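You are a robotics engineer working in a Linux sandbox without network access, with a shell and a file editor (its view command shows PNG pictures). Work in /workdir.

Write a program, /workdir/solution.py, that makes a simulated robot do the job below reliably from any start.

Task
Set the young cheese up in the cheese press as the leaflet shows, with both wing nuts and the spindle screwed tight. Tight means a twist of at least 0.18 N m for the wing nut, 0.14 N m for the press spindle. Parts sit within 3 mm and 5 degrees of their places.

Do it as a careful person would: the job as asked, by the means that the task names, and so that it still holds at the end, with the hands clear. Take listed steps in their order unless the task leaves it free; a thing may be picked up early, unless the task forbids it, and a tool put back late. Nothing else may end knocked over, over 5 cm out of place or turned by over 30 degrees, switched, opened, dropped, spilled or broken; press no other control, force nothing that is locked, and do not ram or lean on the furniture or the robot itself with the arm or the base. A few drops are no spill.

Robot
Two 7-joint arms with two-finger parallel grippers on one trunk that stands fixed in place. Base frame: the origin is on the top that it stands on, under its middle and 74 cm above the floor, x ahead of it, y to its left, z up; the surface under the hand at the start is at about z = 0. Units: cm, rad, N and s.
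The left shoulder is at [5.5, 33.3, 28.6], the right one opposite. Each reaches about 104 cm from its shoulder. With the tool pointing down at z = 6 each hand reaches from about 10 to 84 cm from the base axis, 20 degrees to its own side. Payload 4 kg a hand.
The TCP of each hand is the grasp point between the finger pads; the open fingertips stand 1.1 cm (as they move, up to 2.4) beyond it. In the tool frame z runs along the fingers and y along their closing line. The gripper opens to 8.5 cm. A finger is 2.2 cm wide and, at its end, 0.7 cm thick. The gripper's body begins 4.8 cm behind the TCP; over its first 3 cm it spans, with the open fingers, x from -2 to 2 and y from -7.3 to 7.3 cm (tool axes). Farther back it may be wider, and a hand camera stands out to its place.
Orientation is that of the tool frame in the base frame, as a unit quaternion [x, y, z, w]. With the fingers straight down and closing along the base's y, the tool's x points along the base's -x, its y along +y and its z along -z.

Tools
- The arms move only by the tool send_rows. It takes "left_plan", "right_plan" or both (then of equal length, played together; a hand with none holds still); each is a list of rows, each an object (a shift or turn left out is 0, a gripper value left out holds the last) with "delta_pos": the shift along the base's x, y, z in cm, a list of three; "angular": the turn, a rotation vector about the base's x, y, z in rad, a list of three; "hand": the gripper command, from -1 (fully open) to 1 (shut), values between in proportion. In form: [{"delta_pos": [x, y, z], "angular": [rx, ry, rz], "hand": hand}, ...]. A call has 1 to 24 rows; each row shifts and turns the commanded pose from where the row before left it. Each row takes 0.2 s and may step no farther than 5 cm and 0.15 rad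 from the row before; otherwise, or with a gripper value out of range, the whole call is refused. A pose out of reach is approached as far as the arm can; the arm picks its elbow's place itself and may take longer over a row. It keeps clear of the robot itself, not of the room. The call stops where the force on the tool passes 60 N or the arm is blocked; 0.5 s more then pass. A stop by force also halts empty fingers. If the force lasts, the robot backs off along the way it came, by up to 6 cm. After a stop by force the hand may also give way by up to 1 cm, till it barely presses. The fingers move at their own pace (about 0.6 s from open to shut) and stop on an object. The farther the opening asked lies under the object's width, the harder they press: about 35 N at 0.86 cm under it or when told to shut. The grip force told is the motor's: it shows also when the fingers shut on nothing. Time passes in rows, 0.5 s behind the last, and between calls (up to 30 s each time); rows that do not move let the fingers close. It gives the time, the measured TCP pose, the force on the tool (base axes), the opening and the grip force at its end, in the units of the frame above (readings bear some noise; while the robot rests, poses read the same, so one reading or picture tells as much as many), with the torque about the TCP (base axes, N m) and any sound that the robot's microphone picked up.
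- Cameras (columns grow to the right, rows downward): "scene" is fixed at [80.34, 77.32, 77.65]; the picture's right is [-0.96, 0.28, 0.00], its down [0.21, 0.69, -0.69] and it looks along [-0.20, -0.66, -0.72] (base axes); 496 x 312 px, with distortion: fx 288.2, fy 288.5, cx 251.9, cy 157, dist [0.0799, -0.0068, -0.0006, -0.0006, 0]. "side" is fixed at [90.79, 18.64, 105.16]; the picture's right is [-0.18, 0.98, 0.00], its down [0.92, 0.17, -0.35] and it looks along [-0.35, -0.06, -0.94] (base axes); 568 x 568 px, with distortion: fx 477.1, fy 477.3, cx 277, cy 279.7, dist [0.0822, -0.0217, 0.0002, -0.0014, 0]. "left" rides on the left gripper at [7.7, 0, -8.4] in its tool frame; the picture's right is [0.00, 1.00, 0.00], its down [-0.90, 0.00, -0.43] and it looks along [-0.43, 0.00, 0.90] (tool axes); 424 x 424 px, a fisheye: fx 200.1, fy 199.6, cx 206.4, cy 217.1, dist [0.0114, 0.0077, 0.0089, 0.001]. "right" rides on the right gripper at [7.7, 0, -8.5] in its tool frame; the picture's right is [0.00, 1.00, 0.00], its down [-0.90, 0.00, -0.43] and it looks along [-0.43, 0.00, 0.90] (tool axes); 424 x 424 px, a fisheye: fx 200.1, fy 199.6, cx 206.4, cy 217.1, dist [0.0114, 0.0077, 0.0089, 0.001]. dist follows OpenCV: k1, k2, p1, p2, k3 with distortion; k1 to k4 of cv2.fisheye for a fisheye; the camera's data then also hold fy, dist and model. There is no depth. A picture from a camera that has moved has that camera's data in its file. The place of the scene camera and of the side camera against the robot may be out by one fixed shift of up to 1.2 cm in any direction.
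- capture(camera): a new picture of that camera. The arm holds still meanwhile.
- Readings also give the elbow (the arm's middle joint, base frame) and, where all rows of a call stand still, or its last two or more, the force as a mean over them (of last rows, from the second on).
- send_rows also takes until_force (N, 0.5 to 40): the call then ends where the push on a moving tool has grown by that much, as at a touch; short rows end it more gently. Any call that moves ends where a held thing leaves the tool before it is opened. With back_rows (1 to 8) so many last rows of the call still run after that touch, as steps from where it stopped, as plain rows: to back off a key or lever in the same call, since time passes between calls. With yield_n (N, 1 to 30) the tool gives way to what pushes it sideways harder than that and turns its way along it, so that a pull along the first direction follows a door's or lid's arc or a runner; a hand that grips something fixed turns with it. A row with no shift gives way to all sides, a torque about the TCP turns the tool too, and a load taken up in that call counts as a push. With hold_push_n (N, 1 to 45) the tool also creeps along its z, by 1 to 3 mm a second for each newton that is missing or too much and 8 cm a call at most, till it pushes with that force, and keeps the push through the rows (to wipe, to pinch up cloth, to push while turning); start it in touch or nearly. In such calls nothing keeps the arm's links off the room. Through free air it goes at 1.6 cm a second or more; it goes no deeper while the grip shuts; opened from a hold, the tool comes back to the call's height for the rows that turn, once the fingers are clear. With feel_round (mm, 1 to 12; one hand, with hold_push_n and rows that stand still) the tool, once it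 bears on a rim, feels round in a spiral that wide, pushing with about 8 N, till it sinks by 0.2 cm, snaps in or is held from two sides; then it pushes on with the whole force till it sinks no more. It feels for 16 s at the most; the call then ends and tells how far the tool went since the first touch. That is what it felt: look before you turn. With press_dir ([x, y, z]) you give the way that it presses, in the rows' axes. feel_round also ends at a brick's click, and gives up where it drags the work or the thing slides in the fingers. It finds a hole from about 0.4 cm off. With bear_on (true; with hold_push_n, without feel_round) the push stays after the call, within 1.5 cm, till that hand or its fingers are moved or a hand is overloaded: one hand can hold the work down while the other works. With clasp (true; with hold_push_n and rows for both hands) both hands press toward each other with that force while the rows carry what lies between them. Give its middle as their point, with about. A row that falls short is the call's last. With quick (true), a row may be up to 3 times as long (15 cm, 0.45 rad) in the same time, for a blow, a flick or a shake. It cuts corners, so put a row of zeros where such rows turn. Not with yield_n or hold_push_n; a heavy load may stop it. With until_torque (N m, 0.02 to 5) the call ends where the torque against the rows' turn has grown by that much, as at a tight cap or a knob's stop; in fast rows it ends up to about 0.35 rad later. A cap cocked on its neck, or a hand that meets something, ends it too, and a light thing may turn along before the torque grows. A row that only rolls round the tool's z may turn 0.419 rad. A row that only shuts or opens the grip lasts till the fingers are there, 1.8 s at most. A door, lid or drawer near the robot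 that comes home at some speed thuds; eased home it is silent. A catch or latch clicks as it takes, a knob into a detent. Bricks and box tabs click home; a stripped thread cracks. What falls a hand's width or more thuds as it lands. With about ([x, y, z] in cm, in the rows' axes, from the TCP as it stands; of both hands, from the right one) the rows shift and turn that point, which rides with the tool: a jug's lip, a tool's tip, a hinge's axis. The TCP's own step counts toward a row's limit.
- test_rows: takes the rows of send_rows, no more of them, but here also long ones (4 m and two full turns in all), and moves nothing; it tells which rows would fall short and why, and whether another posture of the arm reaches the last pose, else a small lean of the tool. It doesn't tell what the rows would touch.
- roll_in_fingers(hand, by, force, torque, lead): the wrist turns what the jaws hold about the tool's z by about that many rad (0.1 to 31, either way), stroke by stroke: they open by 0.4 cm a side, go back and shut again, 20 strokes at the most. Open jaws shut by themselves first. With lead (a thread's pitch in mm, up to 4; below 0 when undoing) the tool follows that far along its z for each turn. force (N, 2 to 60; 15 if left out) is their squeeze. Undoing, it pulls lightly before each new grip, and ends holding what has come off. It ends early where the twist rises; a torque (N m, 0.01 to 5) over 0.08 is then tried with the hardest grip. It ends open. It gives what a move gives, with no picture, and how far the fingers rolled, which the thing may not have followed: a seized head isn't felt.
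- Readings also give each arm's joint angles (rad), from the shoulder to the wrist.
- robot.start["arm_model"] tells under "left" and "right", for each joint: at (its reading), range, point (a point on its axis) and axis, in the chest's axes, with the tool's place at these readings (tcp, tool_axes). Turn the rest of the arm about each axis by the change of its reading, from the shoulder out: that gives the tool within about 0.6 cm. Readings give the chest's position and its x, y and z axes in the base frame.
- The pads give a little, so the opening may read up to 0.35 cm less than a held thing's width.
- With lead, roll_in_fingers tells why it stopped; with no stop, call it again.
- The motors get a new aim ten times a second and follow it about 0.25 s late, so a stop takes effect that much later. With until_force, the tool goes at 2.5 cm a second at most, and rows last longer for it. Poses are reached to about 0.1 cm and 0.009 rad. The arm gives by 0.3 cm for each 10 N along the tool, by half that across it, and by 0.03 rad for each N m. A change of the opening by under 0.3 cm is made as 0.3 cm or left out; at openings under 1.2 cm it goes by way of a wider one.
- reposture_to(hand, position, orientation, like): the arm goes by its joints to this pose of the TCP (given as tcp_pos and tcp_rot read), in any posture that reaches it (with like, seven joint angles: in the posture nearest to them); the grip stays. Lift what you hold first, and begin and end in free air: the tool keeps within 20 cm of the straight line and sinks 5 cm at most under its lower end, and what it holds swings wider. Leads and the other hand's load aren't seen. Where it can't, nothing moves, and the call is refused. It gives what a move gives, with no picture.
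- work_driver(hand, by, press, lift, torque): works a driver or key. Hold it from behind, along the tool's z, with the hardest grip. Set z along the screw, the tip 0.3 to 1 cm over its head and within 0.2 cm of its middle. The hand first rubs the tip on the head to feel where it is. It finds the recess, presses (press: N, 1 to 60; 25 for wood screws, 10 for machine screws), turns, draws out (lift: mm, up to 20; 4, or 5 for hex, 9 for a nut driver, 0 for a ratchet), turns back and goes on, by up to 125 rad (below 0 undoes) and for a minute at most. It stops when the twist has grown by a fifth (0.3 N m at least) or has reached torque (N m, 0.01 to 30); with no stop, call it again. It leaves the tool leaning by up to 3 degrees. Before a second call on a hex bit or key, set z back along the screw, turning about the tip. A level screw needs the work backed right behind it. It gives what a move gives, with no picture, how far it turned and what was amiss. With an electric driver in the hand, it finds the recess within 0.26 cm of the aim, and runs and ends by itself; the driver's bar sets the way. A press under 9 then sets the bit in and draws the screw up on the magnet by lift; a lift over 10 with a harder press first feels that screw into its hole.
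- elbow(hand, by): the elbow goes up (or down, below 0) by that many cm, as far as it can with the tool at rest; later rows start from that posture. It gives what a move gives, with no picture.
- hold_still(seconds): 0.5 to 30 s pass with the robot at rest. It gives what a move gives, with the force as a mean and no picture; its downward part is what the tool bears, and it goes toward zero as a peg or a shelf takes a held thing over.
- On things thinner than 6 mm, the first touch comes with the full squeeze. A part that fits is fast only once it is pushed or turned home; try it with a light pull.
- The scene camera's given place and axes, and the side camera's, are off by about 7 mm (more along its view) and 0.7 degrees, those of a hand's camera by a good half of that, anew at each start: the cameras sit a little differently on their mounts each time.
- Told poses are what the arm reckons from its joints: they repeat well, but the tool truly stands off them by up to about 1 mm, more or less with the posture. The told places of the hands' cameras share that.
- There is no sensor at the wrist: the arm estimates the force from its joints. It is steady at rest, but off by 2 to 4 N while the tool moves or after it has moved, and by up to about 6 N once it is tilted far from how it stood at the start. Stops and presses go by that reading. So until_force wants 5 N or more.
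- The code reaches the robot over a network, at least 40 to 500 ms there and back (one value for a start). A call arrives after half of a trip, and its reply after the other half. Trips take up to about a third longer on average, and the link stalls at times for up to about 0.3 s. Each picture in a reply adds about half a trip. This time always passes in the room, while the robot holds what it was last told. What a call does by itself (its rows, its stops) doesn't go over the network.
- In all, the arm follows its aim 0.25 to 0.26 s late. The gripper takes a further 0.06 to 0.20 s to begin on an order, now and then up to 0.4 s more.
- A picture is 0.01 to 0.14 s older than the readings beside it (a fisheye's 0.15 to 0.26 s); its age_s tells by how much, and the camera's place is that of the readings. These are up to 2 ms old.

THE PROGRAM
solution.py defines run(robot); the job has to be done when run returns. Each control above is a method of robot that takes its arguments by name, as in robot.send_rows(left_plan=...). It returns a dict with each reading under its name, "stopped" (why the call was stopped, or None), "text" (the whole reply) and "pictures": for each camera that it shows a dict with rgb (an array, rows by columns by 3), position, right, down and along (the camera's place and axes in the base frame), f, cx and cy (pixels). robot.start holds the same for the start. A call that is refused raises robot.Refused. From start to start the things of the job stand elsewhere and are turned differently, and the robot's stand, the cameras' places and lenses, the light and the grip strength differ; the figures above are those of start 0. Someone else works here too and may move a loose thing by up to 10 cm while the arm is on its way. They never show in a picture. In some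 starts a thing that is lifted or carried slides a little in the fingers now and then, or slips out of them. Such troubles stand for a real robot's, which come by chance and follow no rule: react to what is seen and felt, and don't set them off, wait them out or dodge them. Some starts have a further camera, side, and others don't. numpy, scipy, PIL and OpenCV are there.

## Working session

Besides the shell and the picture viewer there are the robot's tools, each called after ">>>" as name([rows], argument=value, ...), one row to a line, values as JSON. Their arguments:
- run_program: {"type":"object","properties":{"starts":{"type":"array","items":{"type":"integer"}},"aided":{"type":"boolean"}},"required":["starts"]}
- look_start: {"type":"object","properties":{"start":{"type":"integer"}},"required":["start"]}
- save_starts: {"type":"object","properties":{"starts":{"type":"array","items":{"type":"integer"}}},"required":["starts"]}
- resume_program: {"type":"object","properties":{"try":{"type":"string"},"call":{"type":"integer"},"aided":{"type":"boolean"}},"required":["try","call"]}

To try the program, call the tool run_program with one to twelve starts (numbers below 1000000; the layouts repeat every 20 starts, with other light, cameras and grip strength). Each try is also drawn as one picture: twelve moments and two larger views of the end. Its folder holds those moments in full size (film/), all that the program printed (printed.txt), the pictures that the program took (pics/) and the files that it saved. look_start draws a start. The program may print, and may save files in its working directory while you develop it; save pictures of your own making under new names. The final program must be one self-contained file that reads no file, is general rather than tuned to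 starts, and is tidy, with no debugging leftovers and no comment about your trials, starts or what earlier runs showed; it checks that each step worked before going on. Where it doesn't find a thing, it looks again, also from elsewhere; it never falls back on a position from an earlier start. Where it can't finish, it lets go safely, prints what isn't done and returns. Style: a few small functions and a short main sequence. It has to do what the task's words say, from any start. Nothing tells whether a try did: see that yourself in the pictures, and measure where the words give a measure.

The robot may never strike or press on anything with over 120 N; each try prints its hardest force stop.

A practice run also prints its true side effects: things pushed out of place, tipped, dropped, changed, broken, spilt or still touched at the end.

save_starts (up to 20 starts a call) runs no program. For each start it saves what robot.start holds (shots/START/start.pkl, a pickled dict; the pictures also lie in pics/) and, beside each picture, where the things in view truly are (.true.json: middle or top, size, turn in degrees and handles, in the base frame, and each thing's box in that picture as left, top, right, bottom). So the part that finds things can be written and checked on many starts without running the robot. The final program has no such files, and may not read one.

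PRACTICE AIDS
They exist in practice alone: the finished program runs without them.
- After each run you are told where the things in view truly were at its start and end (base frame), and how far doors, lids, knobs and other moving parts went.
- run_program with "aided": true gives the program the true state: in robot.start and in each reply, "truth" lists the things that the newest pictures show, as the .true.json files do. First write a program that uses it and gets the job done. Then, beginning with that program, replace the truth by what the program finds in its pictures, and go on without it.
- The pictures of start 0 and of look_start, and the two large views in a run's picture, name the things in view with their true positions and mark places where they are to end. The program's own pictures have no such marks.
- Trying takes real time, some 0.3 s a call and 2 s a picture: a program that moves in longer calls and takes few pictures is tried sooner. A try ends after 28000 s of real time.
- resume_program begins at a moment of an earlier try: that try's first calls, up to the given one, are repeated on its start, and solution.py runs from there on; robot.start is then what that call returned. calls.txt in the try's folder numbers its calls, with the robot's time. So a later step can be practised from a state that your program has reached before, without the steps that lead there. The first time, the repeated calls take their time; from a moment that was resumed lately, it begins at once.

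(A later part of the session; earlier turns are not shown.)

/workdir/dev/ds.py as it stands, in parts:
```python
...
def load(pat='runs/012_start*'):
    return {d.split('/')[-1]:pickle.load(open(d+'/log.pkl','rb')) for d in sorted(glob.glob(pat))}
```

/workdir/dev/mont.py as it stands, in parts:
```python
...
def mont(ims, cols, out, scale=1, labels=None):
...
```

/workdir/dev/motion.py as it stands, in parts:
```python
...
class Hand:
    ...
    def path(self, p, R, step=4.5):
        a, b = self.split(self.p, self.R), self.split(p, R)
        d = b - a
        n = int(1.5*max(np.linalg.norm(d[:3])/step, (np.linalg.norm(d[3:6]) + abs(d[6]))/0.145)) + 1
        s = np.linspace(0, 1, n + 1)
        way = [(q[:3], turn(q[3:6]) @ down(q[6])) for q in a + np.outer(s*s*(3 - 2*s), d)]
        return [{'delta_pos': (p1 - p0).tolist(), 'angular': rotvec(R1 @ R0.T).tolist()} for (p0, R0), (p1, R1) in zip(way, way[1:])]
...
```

```bash
cd /workdir && cat dev/cam.py dev/edge.py dev/mont.py dev/ds.py dev/e8.py; nproc; free -g; python3 -c "import cv2,scipy,numpy;print(cv2.__version__,scipy.__version__,numpy.__version__)"
```

```text
import numpy as np, cv2, pickle
from scipy.spatial.transform import Rotation as Rot
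from scipy.optimize import least_squares
def rv(v): return cv2.Rodrigues(np.asarray(v,float))[0]
class Cam:
    def __init__(s, p, e=np.zeros(6)):
        s.p=p; s.rgb=p['rgb']
        R=Rot.from_matrix(np.stack([p['right'],p['down'],p['along']],1)).as_matrix()
        s.R=R@rv(e[3:]); s.t=np.array(p['position'])+R@e[:3]
        s.f=np.array([p['f'],p['fy']]); s.c=np.array([p['cx'],p['cy']]); s.k=np.array(p['dist'])
    def proj(s,X):
        Y=(np.asarray(X,float)-s.t)@s.R
        r=np.hypot(Y[...,0],Y[...,1])+1e-9; th=np.arctan2(r,Y[...,2]); t2=th*th; k=s.k
        d=th*(1+t2*(k[0]+t2*(k[1]+t2*(k[2]+t2*k[3]))))
        return Y[...,:2]*(d/r)[...,None]*s.f+s.c
    def ray(s,uv):
        m=(np.asarray(uv,float)-s.c)/s.f; d=np.linalg.norm(m,axis=-1)+1e-9; th=d.copy(); k=s.k
        for _ in range(8):
            t2=th*th; th=d/(1+t2*(k[0]+t2*(k[1]+t2*(k[2]+t2*k[3]))))
        return np.concatenate([m*(np.sin(th)/d)[...,None],np.cos(th)[...,None]],-1)@s.R.T
def handeye(pics, verbose=True):
    sift=cv2.SIFT_create(contrastThreshold=0.02); F=[]
    for p in pics:
        g=cv2.cvtColor(p['rgb'],cv2.COLOR_RGB2GRAY)
        m=np.zeros_like(g); cv2.circle(m,(206,217),205,255,-1); m[250:]=0
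        k,d=sift.detectAndCompute(g,m); F.append((np.array([x.pt for x in k])-0.25,d))
    M=[]; C=[Cam(p) for p in pics]
    def epi(a,b,ua,ub):
        ra,rb=a.ray(ua),b.ray(ub); t=b.t-a.t; t/=np.linalg.norm(t)
        na,nb=np.cross(t,ra),np.cross(t,rb)
        return 200*(na*rb).sum(1)/np.sqrt((na**2).sum(1)+(nb**2).sum(1))
    for i in range(len(pics)):
        for j in range(i):
            if F[i][1] is None or F[j][1] is None or len(F[j][1])<3 or np.linalg.norm(C[i].t-C[j].t)<2: continue
            m=[a for a,b in cv2.BFMatcher().knnMatch(F[i][1],F[j][1],k=2) if a.distance<0.7*b.distance]
            if len(m)<5: continue
            ua=F[i][0][[a.queryIdx for a in m]]; ub=F[j][0][[a.trainIdx for a in m]]
            ok=np.abs(epi(C[i],C[j],ua,ub))<6
            if ok.sum()>4: M.append((i,j,ua[ok],ub[ok]))
    def res(e):
        C=[Cam(p,e) for p in pics]
        return np.concatenate([epi(C[i],C[j],a,b) for i,j,a,b in M])
    r=least_squares(res,np.zeros(6),loss='cauchy',f_scale=0.4,x_scale=[1,1,1,.03,.03,.03])
    if verbose: print('n',len(r.fun),'med',np.median(np.abs(res(np.zeros(6)))),'->',np.median(np.abs(r.fun)),'t',r.x[:3].round(3),'deg',np.degrees(r.x[3:]).round(2), 'sd',(0.3*np.sqrt(np.diag(np.linalg.inv(r.jac.T@r.jac)))*[1,1,1,57,57,57]).round(3))
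    return r.x
from cam import *
from scipy.spatial import ConvexHull
def lathe(*profile, n=40, at=(0,0), phase=0):
    a = np.arange(n)*2*np.pi/n + phase
    return np.vstack([np.c_[at[0]+r*np.cos(a), at[1]+r*np.sin(a), np.full(n, z)] for r, z in profile])
def box(xs, ys, zs): return np.array([(x,y,z) for x in xs for y in ys for z in zs], float)
class Shape:
    def __init__(s, pieces, rims=(), step=0.2):
        s.pieces = pieces; s.planes = []; rows = []
        for v in pieces:
            hull = ConvexHull(v); eq = hull.equations
            s.planes.append(np.unique(eq.round(6), axis=0))
            for i, near in enumerate(hull.neighbors):
                for k, j in enumerate(near):
                    if j > i and eq[i,:3] @ eq[j,:3] < 0.9999:
                        a, b = v[np.delete(hull.simplices[i], k)]
                        L = np.linalg.norm(b-a); m = max(1, round(L/step))
                        rows += [np.r_[a+(b-a)*(t+.5)/m, (b-a)/L, eq[i,:3], eq[j,:3], L/m, eq[i,:3]@eq[j,:3] < 0.9] for t in range(m)]
        for x, y, z, r, up in rims:
            m = round(2*np.pi*r/step)
            rows += [np.r_[x+r*np.cos(a), y+r*np.sin(a), z, -np.sin(a), np.cos(a), 0, 0,0,up, 0,0,up, 2*np.pi*r/m, 1] for a in np.arange(m)*2*np.pi/m]
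        e = np.array(rows); s.P, s.T, s.n1, s.n2, s.w, s.sharp = e[:,:3], e[:,3:6], e[:,6:9], e[:,9:12], e[:,12], e[:,13] > 0
    def visible(s, eye):
        v = eye - s.P
        f1, f2 = (v*s.n1).sum(1) > 0, (v*s.n2).sum(1) > 0
        idx = np.flatnonzero((f1 != f2) | (f1 & s.sharp))
        P, v = s.P[idx], v[idx]; hidden = np.zeros(len(idx), bool)
        for pl in s.planes:
            d = P @ pl[:,:3].T + pl[:,3] + 0.01; r = v @ pl[:,:3].T + 1e-9; t = -d/r
            hidden |= np.where(r < 0, t, 0).max(1) < np.where(r > 0, t, 1).min(1)
        return idx[~hidden]
def edges(shape, cam, p, R):
    i = shape.visible((cam.t - p) @ R)
    X = shape.P[i] @ R.T + p
    u = cam.proj(X); t = cam.proj(X + 0.01*shape.T[i] @ R.T) - u
    n = np.c_[-t[:,1], t[:,0]]/ (np.linalg.norm(t,axis=1)[:,None]+1e-9)
    ok = (np.linalg.norm(u-cam.c,axis=1) < 205) & (u.min(1)>3) & (u.max(1)<420)
    if getattr(cam,'mask',None) is not None: ok[ok] &= cam.mask[u[ok,1].astype(int), u[ok,0].astype(int)]
    return i[ok], u[ok], n[ok]
def seek(cam, u, n, reach):
    if not hasattr(cam,'img'): cam.img = cv2.GaussianBlur(np.log(cam.rgb.astype(np.float32)+60), (0,0), 0.6)
    d = np.arange(-2*reach-1, 2*reach+1.1, 0.5)
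    q = (u[:,None] + d[:,None]*n[:,None]).astype(np.float32)
    prof = cv2.remap(cam.img, q[...,0], q[...,1], cv2.INTER_CUBIC)
    g = np.linalg.norm(prof[:,2:] - prof[:,:-2], axis=2); d = d[1:-1]
    peak = (g[:,1:-1] >= g[:,2:]) & (g[:,1:-1] > g[:,:-2])
    sc = peak*np.minimum(g[:,1:-1], 0.3)*np.exp(-0.5*(d[1:-1]/reach)**2)
    k = sc.argmax(1)+1; r = np.arange(len(u))
    a, b, c = g[r,k-1], g[r,k], g[r,k+1]
    return d[k] + np.clip(0.25*(a-c)/(a-2*b+c-1e-9), -.5, .5), np.minimum(b/0.12, 1)*(sc.max(1)>0)
def fit(build, x0, sig, reaches=(4,3,2,1.5,1,1,0.8), verbose=False):
    """build(x) -> list of (shape, cam, p, R); generic GN"""
    x = np.array(x0, float); sig = np.array(sig, float); free = np.flatnonzero(sig > 0)
    for reach in reaches:
        items = build(x); obs = []
        for sh, cam, p, R in items:
            i, u, n = edges(sh, cam, p, R)
            if len(i): obs.append((i, u, n, *seek(cam, u, n, reach)))
            else: obs.append((i,u,n,np.zeros(0),np.zeros(0)))
        J = []
        for k in free:
            y = x.copy(); y[k] += 1e-4
            J.append(np.concatenate([((cam.proj(sh.P[i] @ R.T + p) - u)*n).sum(1)/1e-4 for (sh,cam,p,R),(i,u,n,d,w) in zip(build(y), obs)]))
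        J = np.array(J).T; d = np.concatenate([o[3] for o in obs]); w0 = np.concatenate([o[4] for o in obs])
        dx = np.zeros(len(free))
        for _ in range(5):
            w = w0/(1+((d-J@dx)/(0.5*reach))**2)
            H = (J.T*w)@J + np.diag(1/sig[free]**2)
            dx = np.linalg.solve(H, (J.T*w)@d - (x-x0)[free]/sig[free]**2)
        x[free] += dx
    if verbose: print('n',len(d),'med',np.median(np.abs(d-J@dx)).round(3),'x',x.round(3),'sd',np.sqrt(np.diag(np.linalg.inv(H))).round(3))
    return x, items, obs
def overlay(sh, cam, p, R, half=None, out=360, show=True):
    i,u,n = edges(sh,cam,p,R); U=cam.proj(np.vstack(sh.pieces)@R.T+p)
    c=(U.min(0)+U.max(0))/2; half = half or (U.max(0)-U.min(0)).max()/2+6
    k=out/(2*half); M=np.array([[k,0,-k*(c[0]-half)],[0,k,-k*(c[1]-half)]])
    im=cv2.warpAffine(np.ascontiguousarray(cam.rgb[:,:,::-1]),M,(out,out),flags=cv2.INTER_CUBIC)
    if show:
        for q in u@M[:,:2].T+M[:,2]: cv2.circle(im,(int(q[0]*8),int(q[1]*8)),6,(255,0,255),-1,cv2.LINE_AA,3)
    return im
def rz(a): return rv([0,0,a])
np.set_printoptions(suppress=True, linewidth=160)
from scipy.spatial import cKDTree
def fit_dims(make, dims, sig_d, build, x0, sig, reaches=(3,2,2,1.5,1,1,0.8,0.8)):
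    """make(**dims)->Shape; build(shape,x)->items"""
    keys=[k for k in dims if sig_d.get(k,0.3)>0]; dims=dict(dims); x=np.array(x0,float); sig=np.array(sig,float); free=np.flatnonzero(sig>0)
    z0=np.r_[x[free],[dims[k] for k in keys]]; sg=np.r_[sig[free],[sig_d.get(k,0.3) for k in keys]]
    for reach in reaches:
        S=make(**dims); items=build(S,x); obs=[]
        for sh,cam,p,R in items:
            i,u,n=edges(sh,cam,p,R); obs.append((i,u,n,*seek(cam,u,n,reach)))
        J=[]
        for k in free:
            y=x.copy(); y[k]+=1e-4
            J.append(np.concatenate([((cam.proj(sh.P[i]@R.T+p)-u)*n).sum(1)/1e-4 for (sh,cam,p,R),(i,u,n,d,w) in zip(build(S,y),obs)]))
        for k in keys:
            S2=make(**{**dims,k:dims[k]+0.003})
            f=lambda s: np.c_[s.P, s.n1+s.n2, np.abs(s.T)]
            D=S2.P[cKDTree(f(S2)).query(f(S))[1]]-S.P; D-=S.T*(D*S.T).sum(1)[:,None]; D[np.linalg.norm(D,axis=1)>0.012]=0
            J.append(np.concatenate([((cam.proj((S.P+D)[i]@R.T+p)-u)*n).sum(1)/0.003 for (sh,cam,p,R),(i,u,n,d,w) in zip(items,obs)]))
        J=np.array(J).T; d=np.concatenate([o[3] for o in obs]); w0=np.concatenate([o[4] for o in obs])
        z=np.r_[x[free],[dims[k] for k in keys]]; dz=np.zeros(len(z))
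        for _ in range(5):
            w=w0/(1+((d-J@dz)/(0.5*reach))**2); H=(J.T*w)@J+np.diag(1/sg**2)
            dz=np.linalg.solve(H,(J.T*w)@d-(z-z0)/sg**2)
        x[free]+=dz[:len(free)]
        for k,v in zip(keys,dz[len(free):]): dims[k]+=v
    print('med',np.median(np.abs(d-J@dz)).round(3),'x',x.round(3),{k:round(float(v),2) for k,v in dims.items()})
    S=make(**dims)
    return dims,x,build(S,x)
import sys,cv2,numpy as np
def mont(ims, cols, out, scale=1, labels=None):
    ims=[cv2.resize(i,None,fx=scale,fy=scale,interpolation=cv2.INTER_CUBIC if scale>1 else cv2.INTER_AREA) if scale!=1 else i.copy() for i in ims]
    H=max(i.shape[0] for i in ims); W=max(i.shape[1] for i in ims)
    rows=(len(ims)+cols-1)//cols
    M=np.zeros((rows*H,cols*W,3),np.uint8)
    for k,i in enumerate(ims):
        i=np.ascontiguousarray(i)
        if labels: cv2.putText(i,str(labels[k]),(3,14),0,0.5,(0,0,0),3); cv2.putText(i,str(labels[k]),(3,14),0,0.5,(255,255,255),1)
        M[k//cols*H:k//cols*H+i.shape[0],k%cols*W:k%cols*W+i.shape[1]]=i
    cv2.imwrite(out,M)
if __name__=='__main__':
    out,cols,scale=sys.argv[1],int(sys.argv[2]),float(sys.argv[3])
    fs=sys.argv[4:]
    mont([cv2.imread(f) for f in fs],cols,out,scale,[f.split('/')[-1] for f in fs])
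import pickle,glob
def load(pat='runs/012_start*'):
    return {d.split('/')[-1]:pickle.load(open(d+'/log.pkl','rb')) for d in sorted(glob.glob(pat))}
def run(robot):
    hands = [Hand(robot, s) for s in ('left', 'right')]; log = []
    def shot(h, tag):
        r = robot.capture(camera=h.side); p = r['pictures'][h.side]
        log.append(dict(tag=tag, side=h.side, pic=p, p=h.p, R=h.R, width=h.width, truth=r['truth']))
    T = robot.start['truth']
    P = np.array([t['centre'] for t in T if t['name']=='cheese press'][0])*[1,1,0]
    for h in hands: h.home()
    for h in hands:
        for y in (40, 20):
            h.move([45, y*h.out, 24], down(0)); shot(h, 'survey')
        for a, z, r in ((1.4, 26, 0), (0, 28, -5), (-1.4, 26, 0), (-0.7, 18.5, -2), (0.7, 18.5, -2)):
            R = down(h.ahead(P)+a)
            h.move(P+Z*z+r*R[:,0], R); shot(h, 'cal')
        h.move(h.p+Z*4)
        for t in T:
            if t['name'] in (('crossbar','wing nut','press spindle') if h.out>0 else ('draining disc','cheese mould','young cheese','wooden follower')):
                c = np.array(t['centre'])*[1,1,0]; R = down(h.ahead(c))
                z = 18 if np.linalg.norm(c-P) < 19 else 11
                h.move(c+Z*20-7*R[:,0], R); h.move(c+Z*z-7*R[:,0], R); shot(h, t['name'])
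                h.move(c+Z*z+R[:,0], R); shot(h, t['name']); h.move(c+Z*20)
        h.move([46, 33*h.out, 30], down(0))
    pickle.dump(dict(log=log, truth=T, start={k:v for k,v in robot.start.items()}), open('log.pkl','wb'))
2
               total        used        free      shared  buff/cache   available
Mem:               3           0           3           0           0           3
Swap:              0           0           0
4.12.0 1.16.1 2.3.5
```

```bash
cd /workdir && cat dev/base.py dev/e5.py dev/e6.py dev/g1.py dev/kin.py; cat runs/011_start0/calls.txt | tail -5; ls runs/011_start0 runs/011_start0/*
```

```text
import numpy as np, cv2, pickle, time
from scipy.spatial.transform import Rotation as Rot
DOWN = np.diag([-1., 1., -1.])
def rz(a): return Rot.from_rotvec([0,0,a]).as_matrix()
def rv(v): return Rot.from_rotvec(v).as_matrix()
class Dev:
    def __init__(s, robot):
        s.r = robot; s.st = robot.start; s.n = 0; s.log = []
    def pose(s, h):
        return np.array(s.st[h+'_tcp_pos']), Rot.from_quat(s.st[h+'_tcp_rot']).as_matrix()
    def rows(s, h, p, R=None, step=4.0, turn=0.14, hand=None):
        p0, R0 = s.pose(h)
        if R is None: R = R0
        d = np.array(p) - p0; w = Rot.from_matrix(R @ R0.T).as_rotvec()
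        n = int(max(1, np.ceil(np.linalg.norm(d)/step), np.ceil(np.linalg.norm(w)/turn)))
        row = {'delta_pos': (d/n).tolist(), 'angular': (w/n).tolist()}
        if hand is not None: row['hand'] = hand
        return [row]*n
    def send(s, h, rows, **k):
        for i in range(0, len(rows), 24):
            s.st = s.r.send_rows(**{h+'_plan': rows[i:i+24]}, **k)
            if s.st['stopped']: print('STOP', s.st['stopped']); break
        return s.st
    def go(s, h, p, R=None, step=4.0, turn=0.14, hand=None, **k):
        s.send(h, s.rows(h, p, R, step, turn, hand), **k)
        q, Q = s.pose(h)
        print(h, 'go', np.round(p,2), '->', q, 'F', s.st[h+'_force'], 'w', s.st[h+'_grip_width'], 't', s.st['t'], 'pics', list(s.st.get('pictures',{})))
    def shot(s, cam, name=None):
        r = s.r.capture(camera=cam)
        p = r['pictures'][cam]
        s.log.append((name, cam, p, {k:v for k,v in r.items() if k!='pictures'}))
        return p
    def save(s, f='log.pkl'):
        pickle.dump(s.log, open(f,'wb'))
def truth(st, name):
    return [t for t in st['truth'] if t['name']==name]
def look_pose(target, dist, az, el):
    """tool pose whose camera looks at target from dist, heading az, looking down by el"""
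    a = np.array([np.cos(az)*np.cos(el), np.sin(az)*np.cos(el), -np.sin(el)])
    right = np.array([-np.sin(az), np.cos(az), 0.])
    down = np.cross(a, right)
    C = np.stack([right, down, a], 1)
    Ct = np.array([[0,1,0],[-0.9026,0,-0.4305],[-0.4305,0,0.9026]]).T
    R = C @ Ct.T
    return np.array(target) - a*dist - R @ np.array([7.7,0,-8.45]), R
Z = np.array([0,0,1.])
def unit(v): v=np.asarray(v,float); return v/np.linalg.norm(v)
def frame(z, x):
    z = unit(z); y = unit(np.cross(z, x)); return np.stack([np.cross(y, z), y, z], 1)
def head(a): return np.array([np.cos(a), np.sin(a), 0.])
def tip(w): return 1.15 + np.sqrt(5.715**2 - (w/2-0.5)**2) - 4.31
def _fine(s, h, p, R=None, step=3.0):
    s.send(h, s.rows(h, p, R, step)+[{}])
    for _ in range(2):
        if np.linalg.norm(s.pose(h)[0]-p) > 0.04: s.send(h, s.rows(h, p, R))
def _grip(s, h, w):
    s.send(h, [{'hand': float(np.clip(1-w/4.25,-1,1))}, {}]); print('grip', w, '->', s.st[h+'_grip_width'], s.st[h+'_finger_force'], s.st[h+'_force'], s.st['t'])
def _home(s, h, p):
    K = Kin(s.r.start, h); R = rz(np.pi)@DOWN; pref = np.array([0,0.5,0,1.6,0,1.0,0.])
    q, ep, er = K.ik(np.array(p), R, pref, pref)
    s.st = s.r.reposture_to(hand=h, position=list(map(float,p)), orientation=Rot.from_matrix(R).as_quat().tolist(), like=q.tolist())
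def _tr(s, *names):
    r = s.r.capture(camera='side')
    for t in r['truth']:
        if t['name'] in names: print('  TRUTH', t['name'], t['centre'], t['yaw'], t['tilt'], t['foot_top_z'])
def _say(s, h, tag=''):
    k = s.st; x, R = s.pose(h)
    extra = [l for l in k['text'].split('\n') if not l.startswith(('t:','left_','right_','chest','left j','right j'))]
    print(tag, 't', k['t'], x, 'yaw %.3f'%np.arctan2(R[1,0],R[0,0]), 'F', k[h+'_force'], 'T', k[h+'_wrist_torque'], 'w', k[h+'_grip_width'], k[h+'_finger_force'], [e[-60:] for e in extra] or '')
Dev.fine=_fine; Dev.grip=_grip; Dev.home=_home; Dev.tr=_tr; Dev.say=_say
def run(robot):
    d = Dev(robot)
    d.home('left', [48,36,30]); d.home('right', [48,-30,30])
    P = np.array([44.3,12.87,0]); a = np.radians(-96.5)
    h = 'right'
    Rp = frame(-Z, head(a+np.pi/4+np.pi/2))
    def pick(name, base, axis, zg, w, ask):
        R = frame(-np.array(axis), head(0)); g = np.array(base) + unit(axis)*(zg+tip(w))
        d.fine(h, np.r_[g[:2], 22], R); d.grip(h, min(8.5,w+2)); d.fine(h, g+unit(axis)*5, R); d.fine(h, g, R); d.grip(h, ask); d.shot(h, name)
        d.fine(h, g+Z*3); d.say(h,'lifted'); d.shot(h, name)
        d.fine(h, np.r_[g[:2], 24]); d.fine(h, P+Z*24, Rp); d.tr(name)
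        return zg+tip(w)
    def put(name, zb, off, w):
        d.fine(h, P+Z*(zb+off+2), Rp); d.say(h,'above'); d.shot(h, name)
        d.send(h, d.rows(h, P+Z*(zb+off), Rp, step=0.3), until_force=6); d.say(h,'down'); d.shot(h, name); d.tr(name)
        d.grip(h, w+0.8); d.say(h,'open'); d.fine(h, P+Z*24, Rp); d.shot(h, name); d.tr(name, 'cheese press')
    off = pick('draining disc', [60.28,-13.83,1.6], Z, 0.25, 5.8, 5.5); put('draining disc', 1.6, off, 5.8)
    off = pick('cheese mould', [69.14,-11.49,0.6], [0.184,-0.016,0.983], 3.2, 5.8, 5.5); put('cheese mould', 2.0, off, 5.8)
    off = pick('young cheese', [48.62,-9.52,0.8], Z, 3.0, 4.8, 4.55); put('young cheese', 4.5, off, 4.8)
    off = pick('wooden follower', [40.5,-23,0.8], Z, 1.8, 2.35, 1.9); put('wooden follower', 6.2, off, 2.35)
    d.go(h, [48,-30,26], rz(np.pi)@DOWN)
    h = 'left'
    b = np.array([61.43,37.55,0.8]); R = frame(-Z, head(np.radians(-86.2))); off = 0.25+tip(3.2)
    d.fine(h, b+Z*12, R); d.grip(h, 5); d.fine(h, b+Z*off, R); d.grip(h, 0); d.fine(h, b+Z*22); d.shot(h,'bar')
    R = frame(-Z, head(a))
    d.fine(h, P+Z*22, R); d.fine(h, P+Z*(15.4+off), R); d.shot(h,'bar'); d.tr('crossbar')
    d.send(h, d.rows(h, P+Z*(11.8+off), R, step=0.3), until_force=8); d.say(h,'down'); d.shot(h,'bar'); d.tr('crossbar')
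    d.grip(h, 5); d.fine(h, P+Z*24); d.tr('crossbar','cheese press'); d.shot(h,'bar')
    d.save()
def run(robot):
    d = Dev(robot); d.st = robot.hold_still(seconds=0.5)
    P = np.array([44.3,12.87,0]); a = np.radians(-96.5); h='left'
    S = P - 7*head(a)
    def nut():
        r = robot.capture(camera='side')
        print('   ', [(t['centre'],t['yaw']) for t in r['truth'] if t['name'] in ('wing nut','cheese press') and t['centre'][2]>5])
    n = np.array([52.9,29.46,0.8]); R = frame(-Z, head(np.radians(43))); off = 0.3+tip(1.8)
    d.fine(h, np.r_[n[:2],24], R); d.fine(h, n+Z*8, R); d.grip(h, 4); d.fine(h, n+Z*off, R); d.grip(h, 0); d.fine(h, n+Z*22)
    R = frame(-Z, head(1.9))
    d.fine(h, S+Z*22, R); d.fine(h, S+Z*(15.4+off), R)
    if d.st['left_grip_width']<1: return
    d.send(h, d.rows(h, S+Z*(13.6+off), R, step=0.15), until_force=6); d.say(h,'down')
    for k in range(16):
        if k: d.send(h,[{'hand':-0.15},{}]+[{'angular':[0,0,np.pi/8]}]*8+[{},{'hand':1},{},{},{}])
        t0=d.st['left_wrist_torque'][2]
        d.st = robot.send_rows(left_plan=[{'angular':[0,0,-np.pi/16]}]*16, hold_push_n=4, until_torque=0.3); d.say(h,'%d (%.2f)'%(k,t0))
        if k%4==0 or d.st['stopped']: nut()
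        if d.st['stopped']: break
    d.st = robot.hold_still(seconds=0.5); d.say(h)
    for k in range(5):
        d.send(h,[{'angular':[0,0,-0.02]}]*2); d.say(h)
    nut()
from edge import *; from mont import mont
L=pickle.load(open('runs/004_start0/log.pkl','rb')); L3=pickle.load(open('runs/003_start0/log.pkl','rb'))
pics=[l[2] for l in L[4:11]]+[l[2] for l in L3[-3:]]
def press(H,rr,ri,rh,sh,rp,rs,X,top,bx,by,p0,p1,ph,pw):
    pegs=[box((p0,p1),(-pw,pw),(H,ph))@rz(np.pi/4+k*np.pi/2).T for k in range(4)]
    return Shape([box((-bx,bx),(-by,by),(0,H))]+[lathe((rp,H),(rp,sh),at=(x,0),n=24) for x in (-X,X)]+[lathe((rs,sh),(rs,top),at=(x,0),n=24) for x in (-X,X)]+pegs, rims=[(0,0,rh,rr,1),(0,0,rh,ri,1)], step=0.3)
def build(S,x):
    out=[]
    for p in pics:
        c=Cam(p,x[4:]); c.mask=np.ones((424,424),bool); c.mask[255:]=0
        out.append((S,c,x[:3],rz(x[3])))
    return out
dims,x,items=fit_dims(press,dict(H=1.0,rr=5.6,ri=5.2,rh=1.6,sh=12,rp=0.65,rs=0.35,X=7,top=14.9,bx=9.2,by=6,p0=3.0,p1=3.5,ph=2.4,pw=0.4),{},build,np.r_[44.3,12.9,0,np.radians(-96.5),np.zeros(6)],[1,1,.001,.1,.3,.3,.3,.01,.01,.01])
np.save('tmp/x0.npy',x)
mont([overlay(*it,out=500) for it in [items[k] for k in (4,8)]]+[overlay(*items[9],half=120,out=500)],3,'tmp/a.png')
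E=x[4:]
def mk(pics,E):
    def b(S,x):
        out=[]
        for p in pics:
            c=Cam(p,E); c.mask=np.ones((424,424),bool); c.mask[275:]=0
            out.append((S,c,x[:3],rv(x[3:6])@R0))
        return out
    return b
ims=[]
def nut(r,h,hole,x0,x1,x2,z0,z1,z2,t,z3):
    prof=[(x0,z0),(x1,z1),(x1,z2),(x2,z2),(x0,z3)]
    return Shape([lathe((r,0),(r,h),n=24)]+[np.array([(s*x,y,z) for x,z in prof for y in (-t,t)]) for s in (-1,1)],rims=[(0,0,h,hole,1),(0,0,0,hole,-1)],step=0.1)
R0=rz(np.radians(43))
d,x,items=fit_dims(nut,dict(r=.9,h=1.0,hole=.4,x0=.8,x1=2.0,x2=1.4,z0=0.2,z1=1.0,z2=2.1,t=.18,z3=1.0),dict(x0=0),mk([l[2] for l in L[11:14]+L[8:11]],E),[52.9,29.5,.8,0,0,0],[1,1,.01,0,0,.1])
ims+=[overlay(*it,out=300) for it in items[:3]]
def spindle(r,k0,k1,k2,r0,r2,rs,rt,zt,top):
    c=1/np.cos(np.pi/8)
    return Shape([lathe((r0*c,k0),(r*c,k1),(r*c,k2),(r2*c,top),n=8,phase=np.pi/8),lathe((rs,zt),(rs,k0),n=24),lathe((rt,0),(rt,zt),n=24)],step=0.15)
R0=rz(np.radians(-72))@rv([0,-np.pi/2,0]); p0=np.array([47.5,46.1,3.3])-R0[:,2]*3.85
d,x,items=fit_dims(spindle,dict(r=2.5,k0=5.7,k1=6.0,k2=7.3,r0=2.2,r2=2.1,rs=.45,rt=.4,zt=2,top=7.7),dict(zt=0),mk([l[2] for l in L[14:17]+L3[12:14]],E),[*p0,0,0,0],[1,1,.1,0,0,.1])
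ims+=[overlay(*it,out=300) for it in items[:3]]
def bar(w,h,re,he,X,rb,hb,hole,hb2):
    return Shape([box((-X,X),(-w,w),(0,h)),lathe((rb,0),(rb,hb))]+[lathe((re,0),(re,he),at=(x,0)) for x in (-X,X)],rims=[(x,0,he,hole,1) for x in (-X,X)]+[(0,0,hb,hb2,1)])
R0=rz(np.radians(-86))
d,x,items=fit_dims(bar,dict(w=1.1,h=1.4,re=1.4,he=1.4,X=7,rb=1.6,hb=1.6,hole=.45,hb2=.6),{},mk([l[2] for l in L[17:20]+L3[8:10]],E),[61.4,37.6,.8,0,0,0],[1,1,.01,0,0,.1])
ims+=[overlay(*it,out=300,half=50) for it in items[:2]]
R0=np.eye(3)
d,x,items=fit_dims(lambda r,h,hole: Shape([lathe((r,0),(r,h))],rims=[(0,0,h,hole,1)]),dict(r=.9,h=3,hole=.5),{},mk([l[2] for l in L[15:16]+L3[12:14]+L[8:10]],E),[43.6,40,.8,0,0,0],[1,1,.01,0,0,0],reaches=(6,5,4,3,2,1,1))
ims+=[overlay(*it,out=300) for it in items[1:2]]
# right camera: calibrate on the disc
E=np.zeros(6); P=[l[2] for l in L[20:23]+L3[0:4]]
def b(S,x):
    return [(S,Cam(p,x[3:]),x[:3],np.eye(3)) for p in P]
d,x,items=fit_dims(lambda r,h: Shape([lathe((r,0),(r,h))]),dict(r=2.9,h=.8),dict(r=0,h=0),b,[60.3,-13.8,1.6,0,0,0,0,0,0],[1,1,.01,.3,.3,.3,.005,.005,.005],reaches=(6,5,4,3,2,1,1)); E=x[3:]
np.save('tmp/E0r.npy',E)
d,x,items=fit_dims(lambda r,h,c,c2,r2: Shape([lathe((r2,0),(r,c),(r,h-c2),(r2,h))]),dict(r=2.4,h=4.4,c=.3,c2=.3,r2=2.15),{},mk([l[2] for l in L[23:26]+L3[4:6]],E),[48.6,-9.5,.8,0,0,0],[1,1,.01,0,0,0])
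ims+=[overlay(*it,out=300) for it in items[1:2]]
d,x,items=fit_dims(lambda r,h,rs,z1,rb,top,hole: Shape([lathe((r,0),(r,h)),lathe((rs,h),(rs,z1)),lathe((rb,z1),(rb,top))],rims=[(0,0,top,hole,1)]),dict(r=2.45,h=1,rs=1.1,z1=3.5,rb=1.15,top=3.9,hole=.8),{},mk([l[2] for l in L[26:29]+L3[6:8]],E),[40.5,-23,.8,0,0,0],[1,1,.01,0,0,0])
ims+=[overlay(*it,out=300) for it in items[0:2]]
d,x,items=fit_dims(lambda r,h,ri: Shape([lathe((r,0),(r,h))],rims=[(0,0,h,ri,1)]),dict(r=2.9,h=5.6,ri=2.55),{},mk([l[2] for l in L[29:32]+L3[1:4]],E),[69.2,-11.5,.5,0,.19,0],[1,1,.2,.2,.2,0],reaches=(6,5,4,3,2,1,1))
ims+=[overlay(*it,out=300) for it in items[0:2]]
mont(ims,5,'tmp/b.png')
class Kin:
    def __init__(s, start, h):
        m = start['arm_model'][h]
        s.at = np.array(m['at']); s.rng = np.array(m['range']); s.pt = np.array(m['point']) + start['chest position']
        s.ax = np.array(m['axis']); s.ax /= np.linalg.norm(s.ax, axis=1)[:, None]
        s.tcp = np.array(m['tcp']) + start['chest position']; s.R = Rot.from_matrix(np.array(m['tool_axes']).T).as_matrix()
    def fk(s, q):
        R, t = np.eye(3), np.zeros(3); P, A = [], []
        for i in range(7):
            P.append(R @ s.pt[i] + t); A.append(R @ s.ax[i])
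            Q = cv2.Rodrigues(s.ax[i]*(q[i]-s.at[i]))[0]
            t = t + R @ (s.pt[i] - Q @ s.pt[i]); R = R @ Q
        return R @ s.tcp + t, R @ s.R, np.array(P), np.array(A)
    def ik(s, p, R, q0, pref=None, it=100):
        q = np.array(q0, float)
        for _ in range(it):
            x, Q, P, A = s.fk(q)
            e = np.r_[(p - x)/30, cv2.Rodrigues(R @ Q.T)[0].ravel()]
            J = np.vstack([np.cross(A, x - P).T/30, A.T])
            Jp = J.T @ np.linalg.inv(J @ J.T + 1e-3*np.eye(6))
            dq = Jp @ e
            if pref is not None: dq += 0.2*(np.eye(7) - Jp @ J) @ (pref - q)
            q = np.clip(q + dq*min(1, 0.3/np.abs(dq).max()), s.rng[:,0]+0.05, s.rng[:,1]-0.05)
        return q, np.linalg.norm(e[:3])*30, np.linalg.norm(e[3:])
215 423.3 s send_rows
216 424.5 s send_rows
217 425.8 s send_rows
218 427.0 s send_rows
219 427.3 s capture
runs/011_start0/calls.txt
runs/011_start0/film.png
runs/011_start0/printed.txt
runs/011_start0/solution.py

runs/011_start0:
calls.txt
film
film.png
pics
printed.txt
solution.py

runs/011_start0/film:
00_225s.png
01_237s.png
02_250s.png
03_268s.png
04_286s.png
05_304s.png
06_324s.png
07_342s.png
08_368s.png
09_390s.png
10_417s.png
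11_428s.png

runs/011_start0/pics:
196_left.json
196_left.png
219_side.json
219_side.png
231_side.json
231_side.png
243_side.json
243_side.png
254_side.json
254_side.png
261_side.json
261_side.png
```

View /workdir/start0/pics/000_side.png

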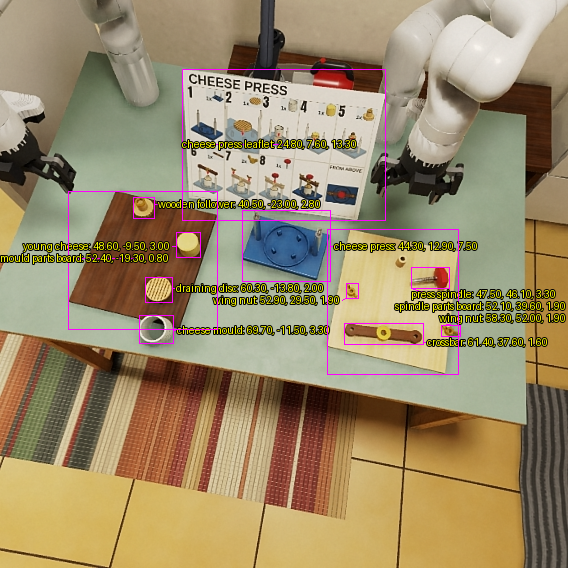

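View /workdir/start0/pics/000_scene.png

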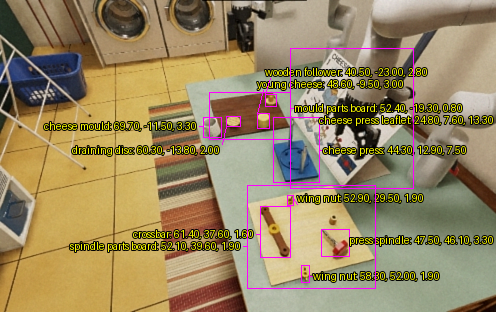

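```bash
cd /workdir && cat > dev/lay.py <<'E'
import json,glob
short={'cheese press':'P','draining disc':'D','cheese mould':'M','young cheese':'C','wooden follower':'F','crossbar':'B','wing nut':'N','press spindle':'S','cheese press leaflet':'L','mould parts board':'mb','spindle parts board':'sb'}
for s in range(20):
    T={}
    for f in glob.glob(f'shots/{s}/pics/*.true.json'):
        j=json.load(open(f)); j=j if isinstance(j,list) else j.get('things',j)
        for t in j: T[(t['name'],tuple(t['centre']))]=t
    out=[]
    for (n,c),t in sorted(T.items(),key=lambda k:list(short).index(k[0][0]) if k[0][0] in short else 99):
        out.append('%s(%.0f,%.0f,%.1f%s%s)'%(short.get(n,n),*c,' y%.0f'%t['yaw'] if n in('cheese press','crossbar','press spindle','cheese press leaflet') else '',' t%.0f'%t['tilt'] if abs(t['tilt'])>2 else ''))
    print(s,' '.join(out))
print(t)
E
python3 dev/lay.py
```

```text
0 P(44,13,7.5 y-97) D(60,-14,2.0) M(70,-12,3.3 t11) C(49,-10,3.0) F(40,-23,2.8) B(61,38,1.6 y-86) N(53,30,1.9) N(58,52,1.9) S(48,46,3.3 y-72 t90) L(25,8,13.3 y92) mb(52,-19,0.8) sb(52,40,1.9)
1 P(44,12,7.5 y16) D(55,-9,2.0) M(59,-17,3.6) C(43,-19,3.0) F(50,-27,2.8) B(60,43,1.6 y70) N(44,28,1.9) N(50,52,1.1) S(44,46,3.3 y14 t90) L(20,3,13.3 y89) mb(48,-16,0.8) sb(49,38,1.9)
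2 P(44,-2,7.5 y82) D(60,-28,2.0) M(65,-46,3.6) C(46,-32,3.0) F(55,-39,2.8) B(64,32,1.6 y-126) N(46,15,1.9) N(49,40,0.8 t128) S(47,32,3.3 y52 t90) L(25,-6,13.3 y90) mb(52,-34,0.8) sb(54,24,1.9)
3 P(50,-4,7.5 y-46) D(62,-30,2.0) M(66,-44,3.6) C(48,-20,2.6 t12) F(42,-42,2.8) B(65,33,1.6 y-109) N(51,17,1.9) N(52,26,1.9) S(46,24,4.7 y93) L(27,-10,13.3 y89) mb(54,-36,0.8) sb(54,25,1.9)
4 P(39,-3,7.5 y92) D(56,-27,2.0) M(60,-35,3.6) C(51,-19,2.8 t20) F(36,-20,2.8) B(50,34,1.6 y-179) N(48,13,0.8 t128) N(52,44,0.8 t128) S(40,28,4.7 y90) L(20,1,13.3 y91) mb(48,-33,0.8) sb(49,28,1.9)
5 P(44,1,7.5 y167) D(56,-18,2.0) M(62,-37,3.3 t12) C(46,-15,3.0) F(56,-26,2.8) B(56,47,1.6 y101) N(49,18,1.1) N(50,43,1.9) S(41,38,3.3 y167 t90) L(20,-1,13.3 y93) mb(49,-24,0.8) sb(49,34,1.9)
6 P(44,-7,7.5 y77) D(61,-28,2.0) M(67,-40,3.6) C(59,-37,3.0) F(52,-41,2.8) B(65,24,1.6 y89) N(51,13,1.9) N(52,37,1.9) S(54,31,3.3 y40 t90) L(25,-6,13.3 y90) mb(55,-36,0.8) sb(55,24,1.9)
7 P(46,2,7.5 y146) D(56,-24,2.0) M(33,-36,3.3 t12) C(46,-15,2.5 t10) F(34,-17,2.6 t19) B(48,41,1.6 y175) N(51,16,1.9) N(59,35,1.9) S(48,36,3.3 y86 t90) L(20,6,13.3 y90) mb(49,-30,0.8) sb(52,29,1.9)
8 P(50,-3,7.5 y108) D(60,-25,2.0) M(67,-38,3.6) C(53,-20,3.0) F(50,-34,2.8) B(52,40,1.6 y-170) N(53,13,1.1) N(54,28,1.9) S(46,31,3.3 y156 t90) L(27,7,13.3 y89) mb(53,-31,0.8) sb(54,29,1.9)
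9 P(52,-1,7.5 y-7) D(60,-18,2.0) M(39,-22,3.6) C(53,-20,3.0) F(59,-31,2.8) B(64,38,1.6 y-94) N(58,24,1.9) N(54,45,1.9) S(47,43,3.3 y154 t90) L(25,4,13.3 y90) mb(53,-26,0.8) sb(53,34,1.9)
10 P(50,-3,7.5 y15) D(61,-26,2.0) M(49,-35,3.6) C(44,-24,3.0) F(43,-42,2.8) B(62,30,1.6 y-69) N(53,10,1.1) N(53,43,1.3 t48) S(47,39,3.3 y87 t90) L(25,8,13.3 y85) mb(53,-31,0.8) sb(54,28,1.9)
11 P(46,4,7.5 y86) D(56,-20,2.0) M(44,-40,3.4 t13) C(41,-11,2.7 t18) F(38,-28,2.8) B(58,41,1.6 y65) N(54,18,1.1) N(46,44,1.9) S(37,50,3.9 y113 t180) L(20,4,13.3 y93) mb(49,-26,0.8) sb(48,34,1.9)
12 P(49,-2,7.5 y-8) D(60,-22,2.0) M(41,-22,3.6) C(44,-15,2.8 t20) F(39,-34,2.8) B(63,28,1.6 y91) N(58,20,1.9) N(56,38,1.9) S(49,35,3.3 y107 t90) L(25,0,13.3 y89) mb(53,-28,0.8) sb(54,27,1.9)
13 P(48,1,7.5 y-30) D(59,-26,2.0) M(65,-36,3.6) C(44,-32,3.0) F(54,-36,2.8) B(63,32,1.6 y86) N(51,18,1.9) N(49,42,1.1) S(48,34,3.3 y-68 t90) L(25,-1,13.3 y90) mb(52,-32,0.8) sb(53,28,1.9)
14 P(52,-2,7.5 y178) D(62,-24,2.0) M(37,-36,3.3 t11) C(44,-24,3.0) F(48,-40,2.8) B(65,33,1.6 y124) N(48,10,1.1) N(52,31,1.9) S(50,40,3.3 y51 t90) L(25,12,13.3 y85) mb(54,-30,0.8) sb(54,28,1.9)
15 P(44,-6,7.5 y83) D(56,-27,2.0) M(55,-42,3.6) C(47,-34,3.0) F(40,-42,2.8) B(59,27,1.6 y-84) N(45,8,1.1) N(50,34,1.9) S(52,22,3.3 y69 t90) L(20,-7,13.3 y91) mb(48,-32,0.8) sb(49,24,1.9)
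16 P(48,-3,7.5 y86) D(61,-24,2.0) M(38,-32,3.3 t11) C(52,-23,3.0) F(56,-42,2.8) B(65,30,1.6 y92) N(56,18,1.9) N(50,39,1.9) S(59,33,3.3 y-68 t90) L(25,2,13.3 y83) mb(54,-30,0.8) sb(55,30,1.9)
17 P(49,-4,7.5 y-62) D(62,-24,2.0) M(67,-45,3.3 t11) C(51,-22,3.0) F(40,-38,2.8) B(62,41,1.6 y76) N(49,11,1.1) N(46,44,0.8 t128) S(45,35,3.3 y-92 t90) L(25,-2,13.3 y83) mb(54,-30,0.8) sb(54,28,1.9)
18 P(52,-0,7.5 y168) D(59,-22,2.0) M(55,-35,3.6) C(49,-24,3.0) F(52,-43,2.5 t15) B(63,32,1.6 y-109) N(54,13,1.1) N(48,41,1.9) S(52,30,3.3 y94 t90) L(25,-1,13.3 y90) mb(53,-29,0.8) sb(54,28,1.9)
19 P(45,-4,7.5 y-1) D(56,-30,2.0) M(35,-21,3.3 t10) C(46,-26,3.0) F(51,-45,2.8) B(60,36,1.6 y-105) N(43,19,1.9) N(41,35,1.9) S(46,28,3.3 y89 t90) L(20,-7,13.3 y92) mb(49,-36,0.8) sb(50,25,1.9)
{'name': 'spindle parts board', 'centre': [50.0, 25.3, 1.9], 'size': [26.0, 29.6, 3.8], 'yaw': 92.0, 'tilt': 0, 'foot_top_z': [0.0, 3.8], 'box': [193, 120, 331, 262]}
```

```bash
cd /workdir && python3 - <<'E'
import sys; sys.path.insert(0,'dev')
from mont import *
import pickle
ims=[]
for s in range(20):
    st=pickle.load(open(f'shots/{s}/start.pkl','rb'))
    p=st['pictures']
    print(s,list(p), p['scene']['position'], p['scene']['rgb'].shape, round(p['scene']['f']), (p['side']['position'] if 'side' in p else ''))
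    ims.append(p['scene']['rgb'][:,:,::-1])
mont(ims,4,'tmp/a.png',labels=list(range(20)))
E
```

```text
0 ['scene', 'right', 'left', 'side'] [80.34 77.32 77.65] (312, 496, 3) 288 [ 90.79  18.64 105.16]
1 ['scene', 'right', 'left', 'side'] [95.64 52.25 88.8 ] (312, 496, 3) 347 [ 75.33 -10.19 103.6 ]
2 ['scene', 'right', 'left', 'side'] [93.48 53.7  86.52] (312, 496, 3) 312 [ 70.49 -10.9  112.31]
3 ['scene', 'right', 'left', 'side'] [102.14  54.19  82.55] (312, 496, 3) 309 [109.06  -2.51 139.42]
4 ['scene', 'right', 'left', 'side'] [117.3  -66.32 105.2 ] (312, 496, 3) 412 [ 87.04  16.9  104.12]
5 ['scene', 'right', 'left', 'side'] [ 99.91 -60.93  69.2 ] (312, 496, 3) 344 [ 79.37  18.19 110.55]
6 ['scene', 'right', 'left', 'side'] [ 96.02 -51.67  88.02] (312, 496, 3) 273 [ 88.48  13.92 104.41]
7 ['scene', 'right', 'left', 'side'] [87.8  49.83 84.6 ] (312, 496, 3) 297 [ 72.97  -4.65 105.31]
8 ['scene', 'right', 'left', 'side'] [113.29  66.09  63.8 ] (312, 496, 3) 401 [ 82.6    0.76 110.44]
9 ['scene', 'right', 'left', 'side'] [ 99.67 -51.26  74.21] (312, 496, 3) 332 [ 83.19  11.03 104.92]
10 ['scene', 'right', 'left', 'side'] [130.97  73.03  87.62] (312, 496, 3) 412 [ 82.76   5.3  105.52]
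11 ['scene', 'right', 'left', 'side'] [87.53 79.6  64.68] (312, 496, 3) 335 [ 93.14  -9.67 141.26]
12 ['scene', 'right', 'left', 'side'] [ 75.86 -58.98  77.01] (312, 496, 3) 326 [81.58 15.69 99.46]
13 ['scene', 'right', 'left', 'side'] [93.37 61.47 80.75] (312, 496, 3) 322 [ 89.05   6.94 105.84]
14 ['scene', 'right', 'left', 'side'] [ 80.46 -47.6   90.53] (312, 496, 3) 264 [ 54.14  19.97 106.88]
15 ['scene', 'right', 'left', 'side'] [ 98.38 -65.54  66.57] (312, 496, 3) 369 [ 87.62  -3.11 101.22]
16 ['scene', 'right', 'left', 'side'] [102.67  64.06  65.79] (312, 496, 3) 342 [ 69.59  10.13 109.7 ]
17 ['scene', 'right', 'left', 'side'] [123.27  61.9  121.81] (312, 496, 3) 412 [ 91.01  -3.25 113.95]
18 ['scene', 'right', 'left', 'side'] [ 95.1  -53.99  84.04] (312, 496, 3) 326 [ 93.84 -10.62 139.84]
19 ['scene', 'right', 'left', 'side'] [86.83 67.37 69.95] (312, 496, 3) 298 [ 84.18  -1.55 106.16]
```

```bash
cd /workdir && cat > dev/v1.py <<'E'
from ds import *; from mont import *
D=load()
ims=[]
for k in ('012_start24','012_start30'):
    L=D[k]['log']
    for l in L:
        if l['side']=='left' and l['tag'] in ('survey','wing nut','press spindle'): ims.append(l['pic']['rgb'][:300,:,::-1])
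mont(ims,4,'tmp/a.png')
print(D[k]['truth'][0]); print(l['pic'].keys())
E
python3 dev/v1.py
```

```text
{'name': 'cheese press', 'centre': [50.5, -3.1, 7.5], 'size': [18.4, 12.0, 15.0], 'yaw': 15.0, 'tilt': 0, 'foot_top_z': [0.0, 15.0]}
dict_keys(['position', 'right', 'down', 'along', 'f', 'cx', 'cy', 'fy', 'dist', 'model', 'age_s', 'rgb'])
```

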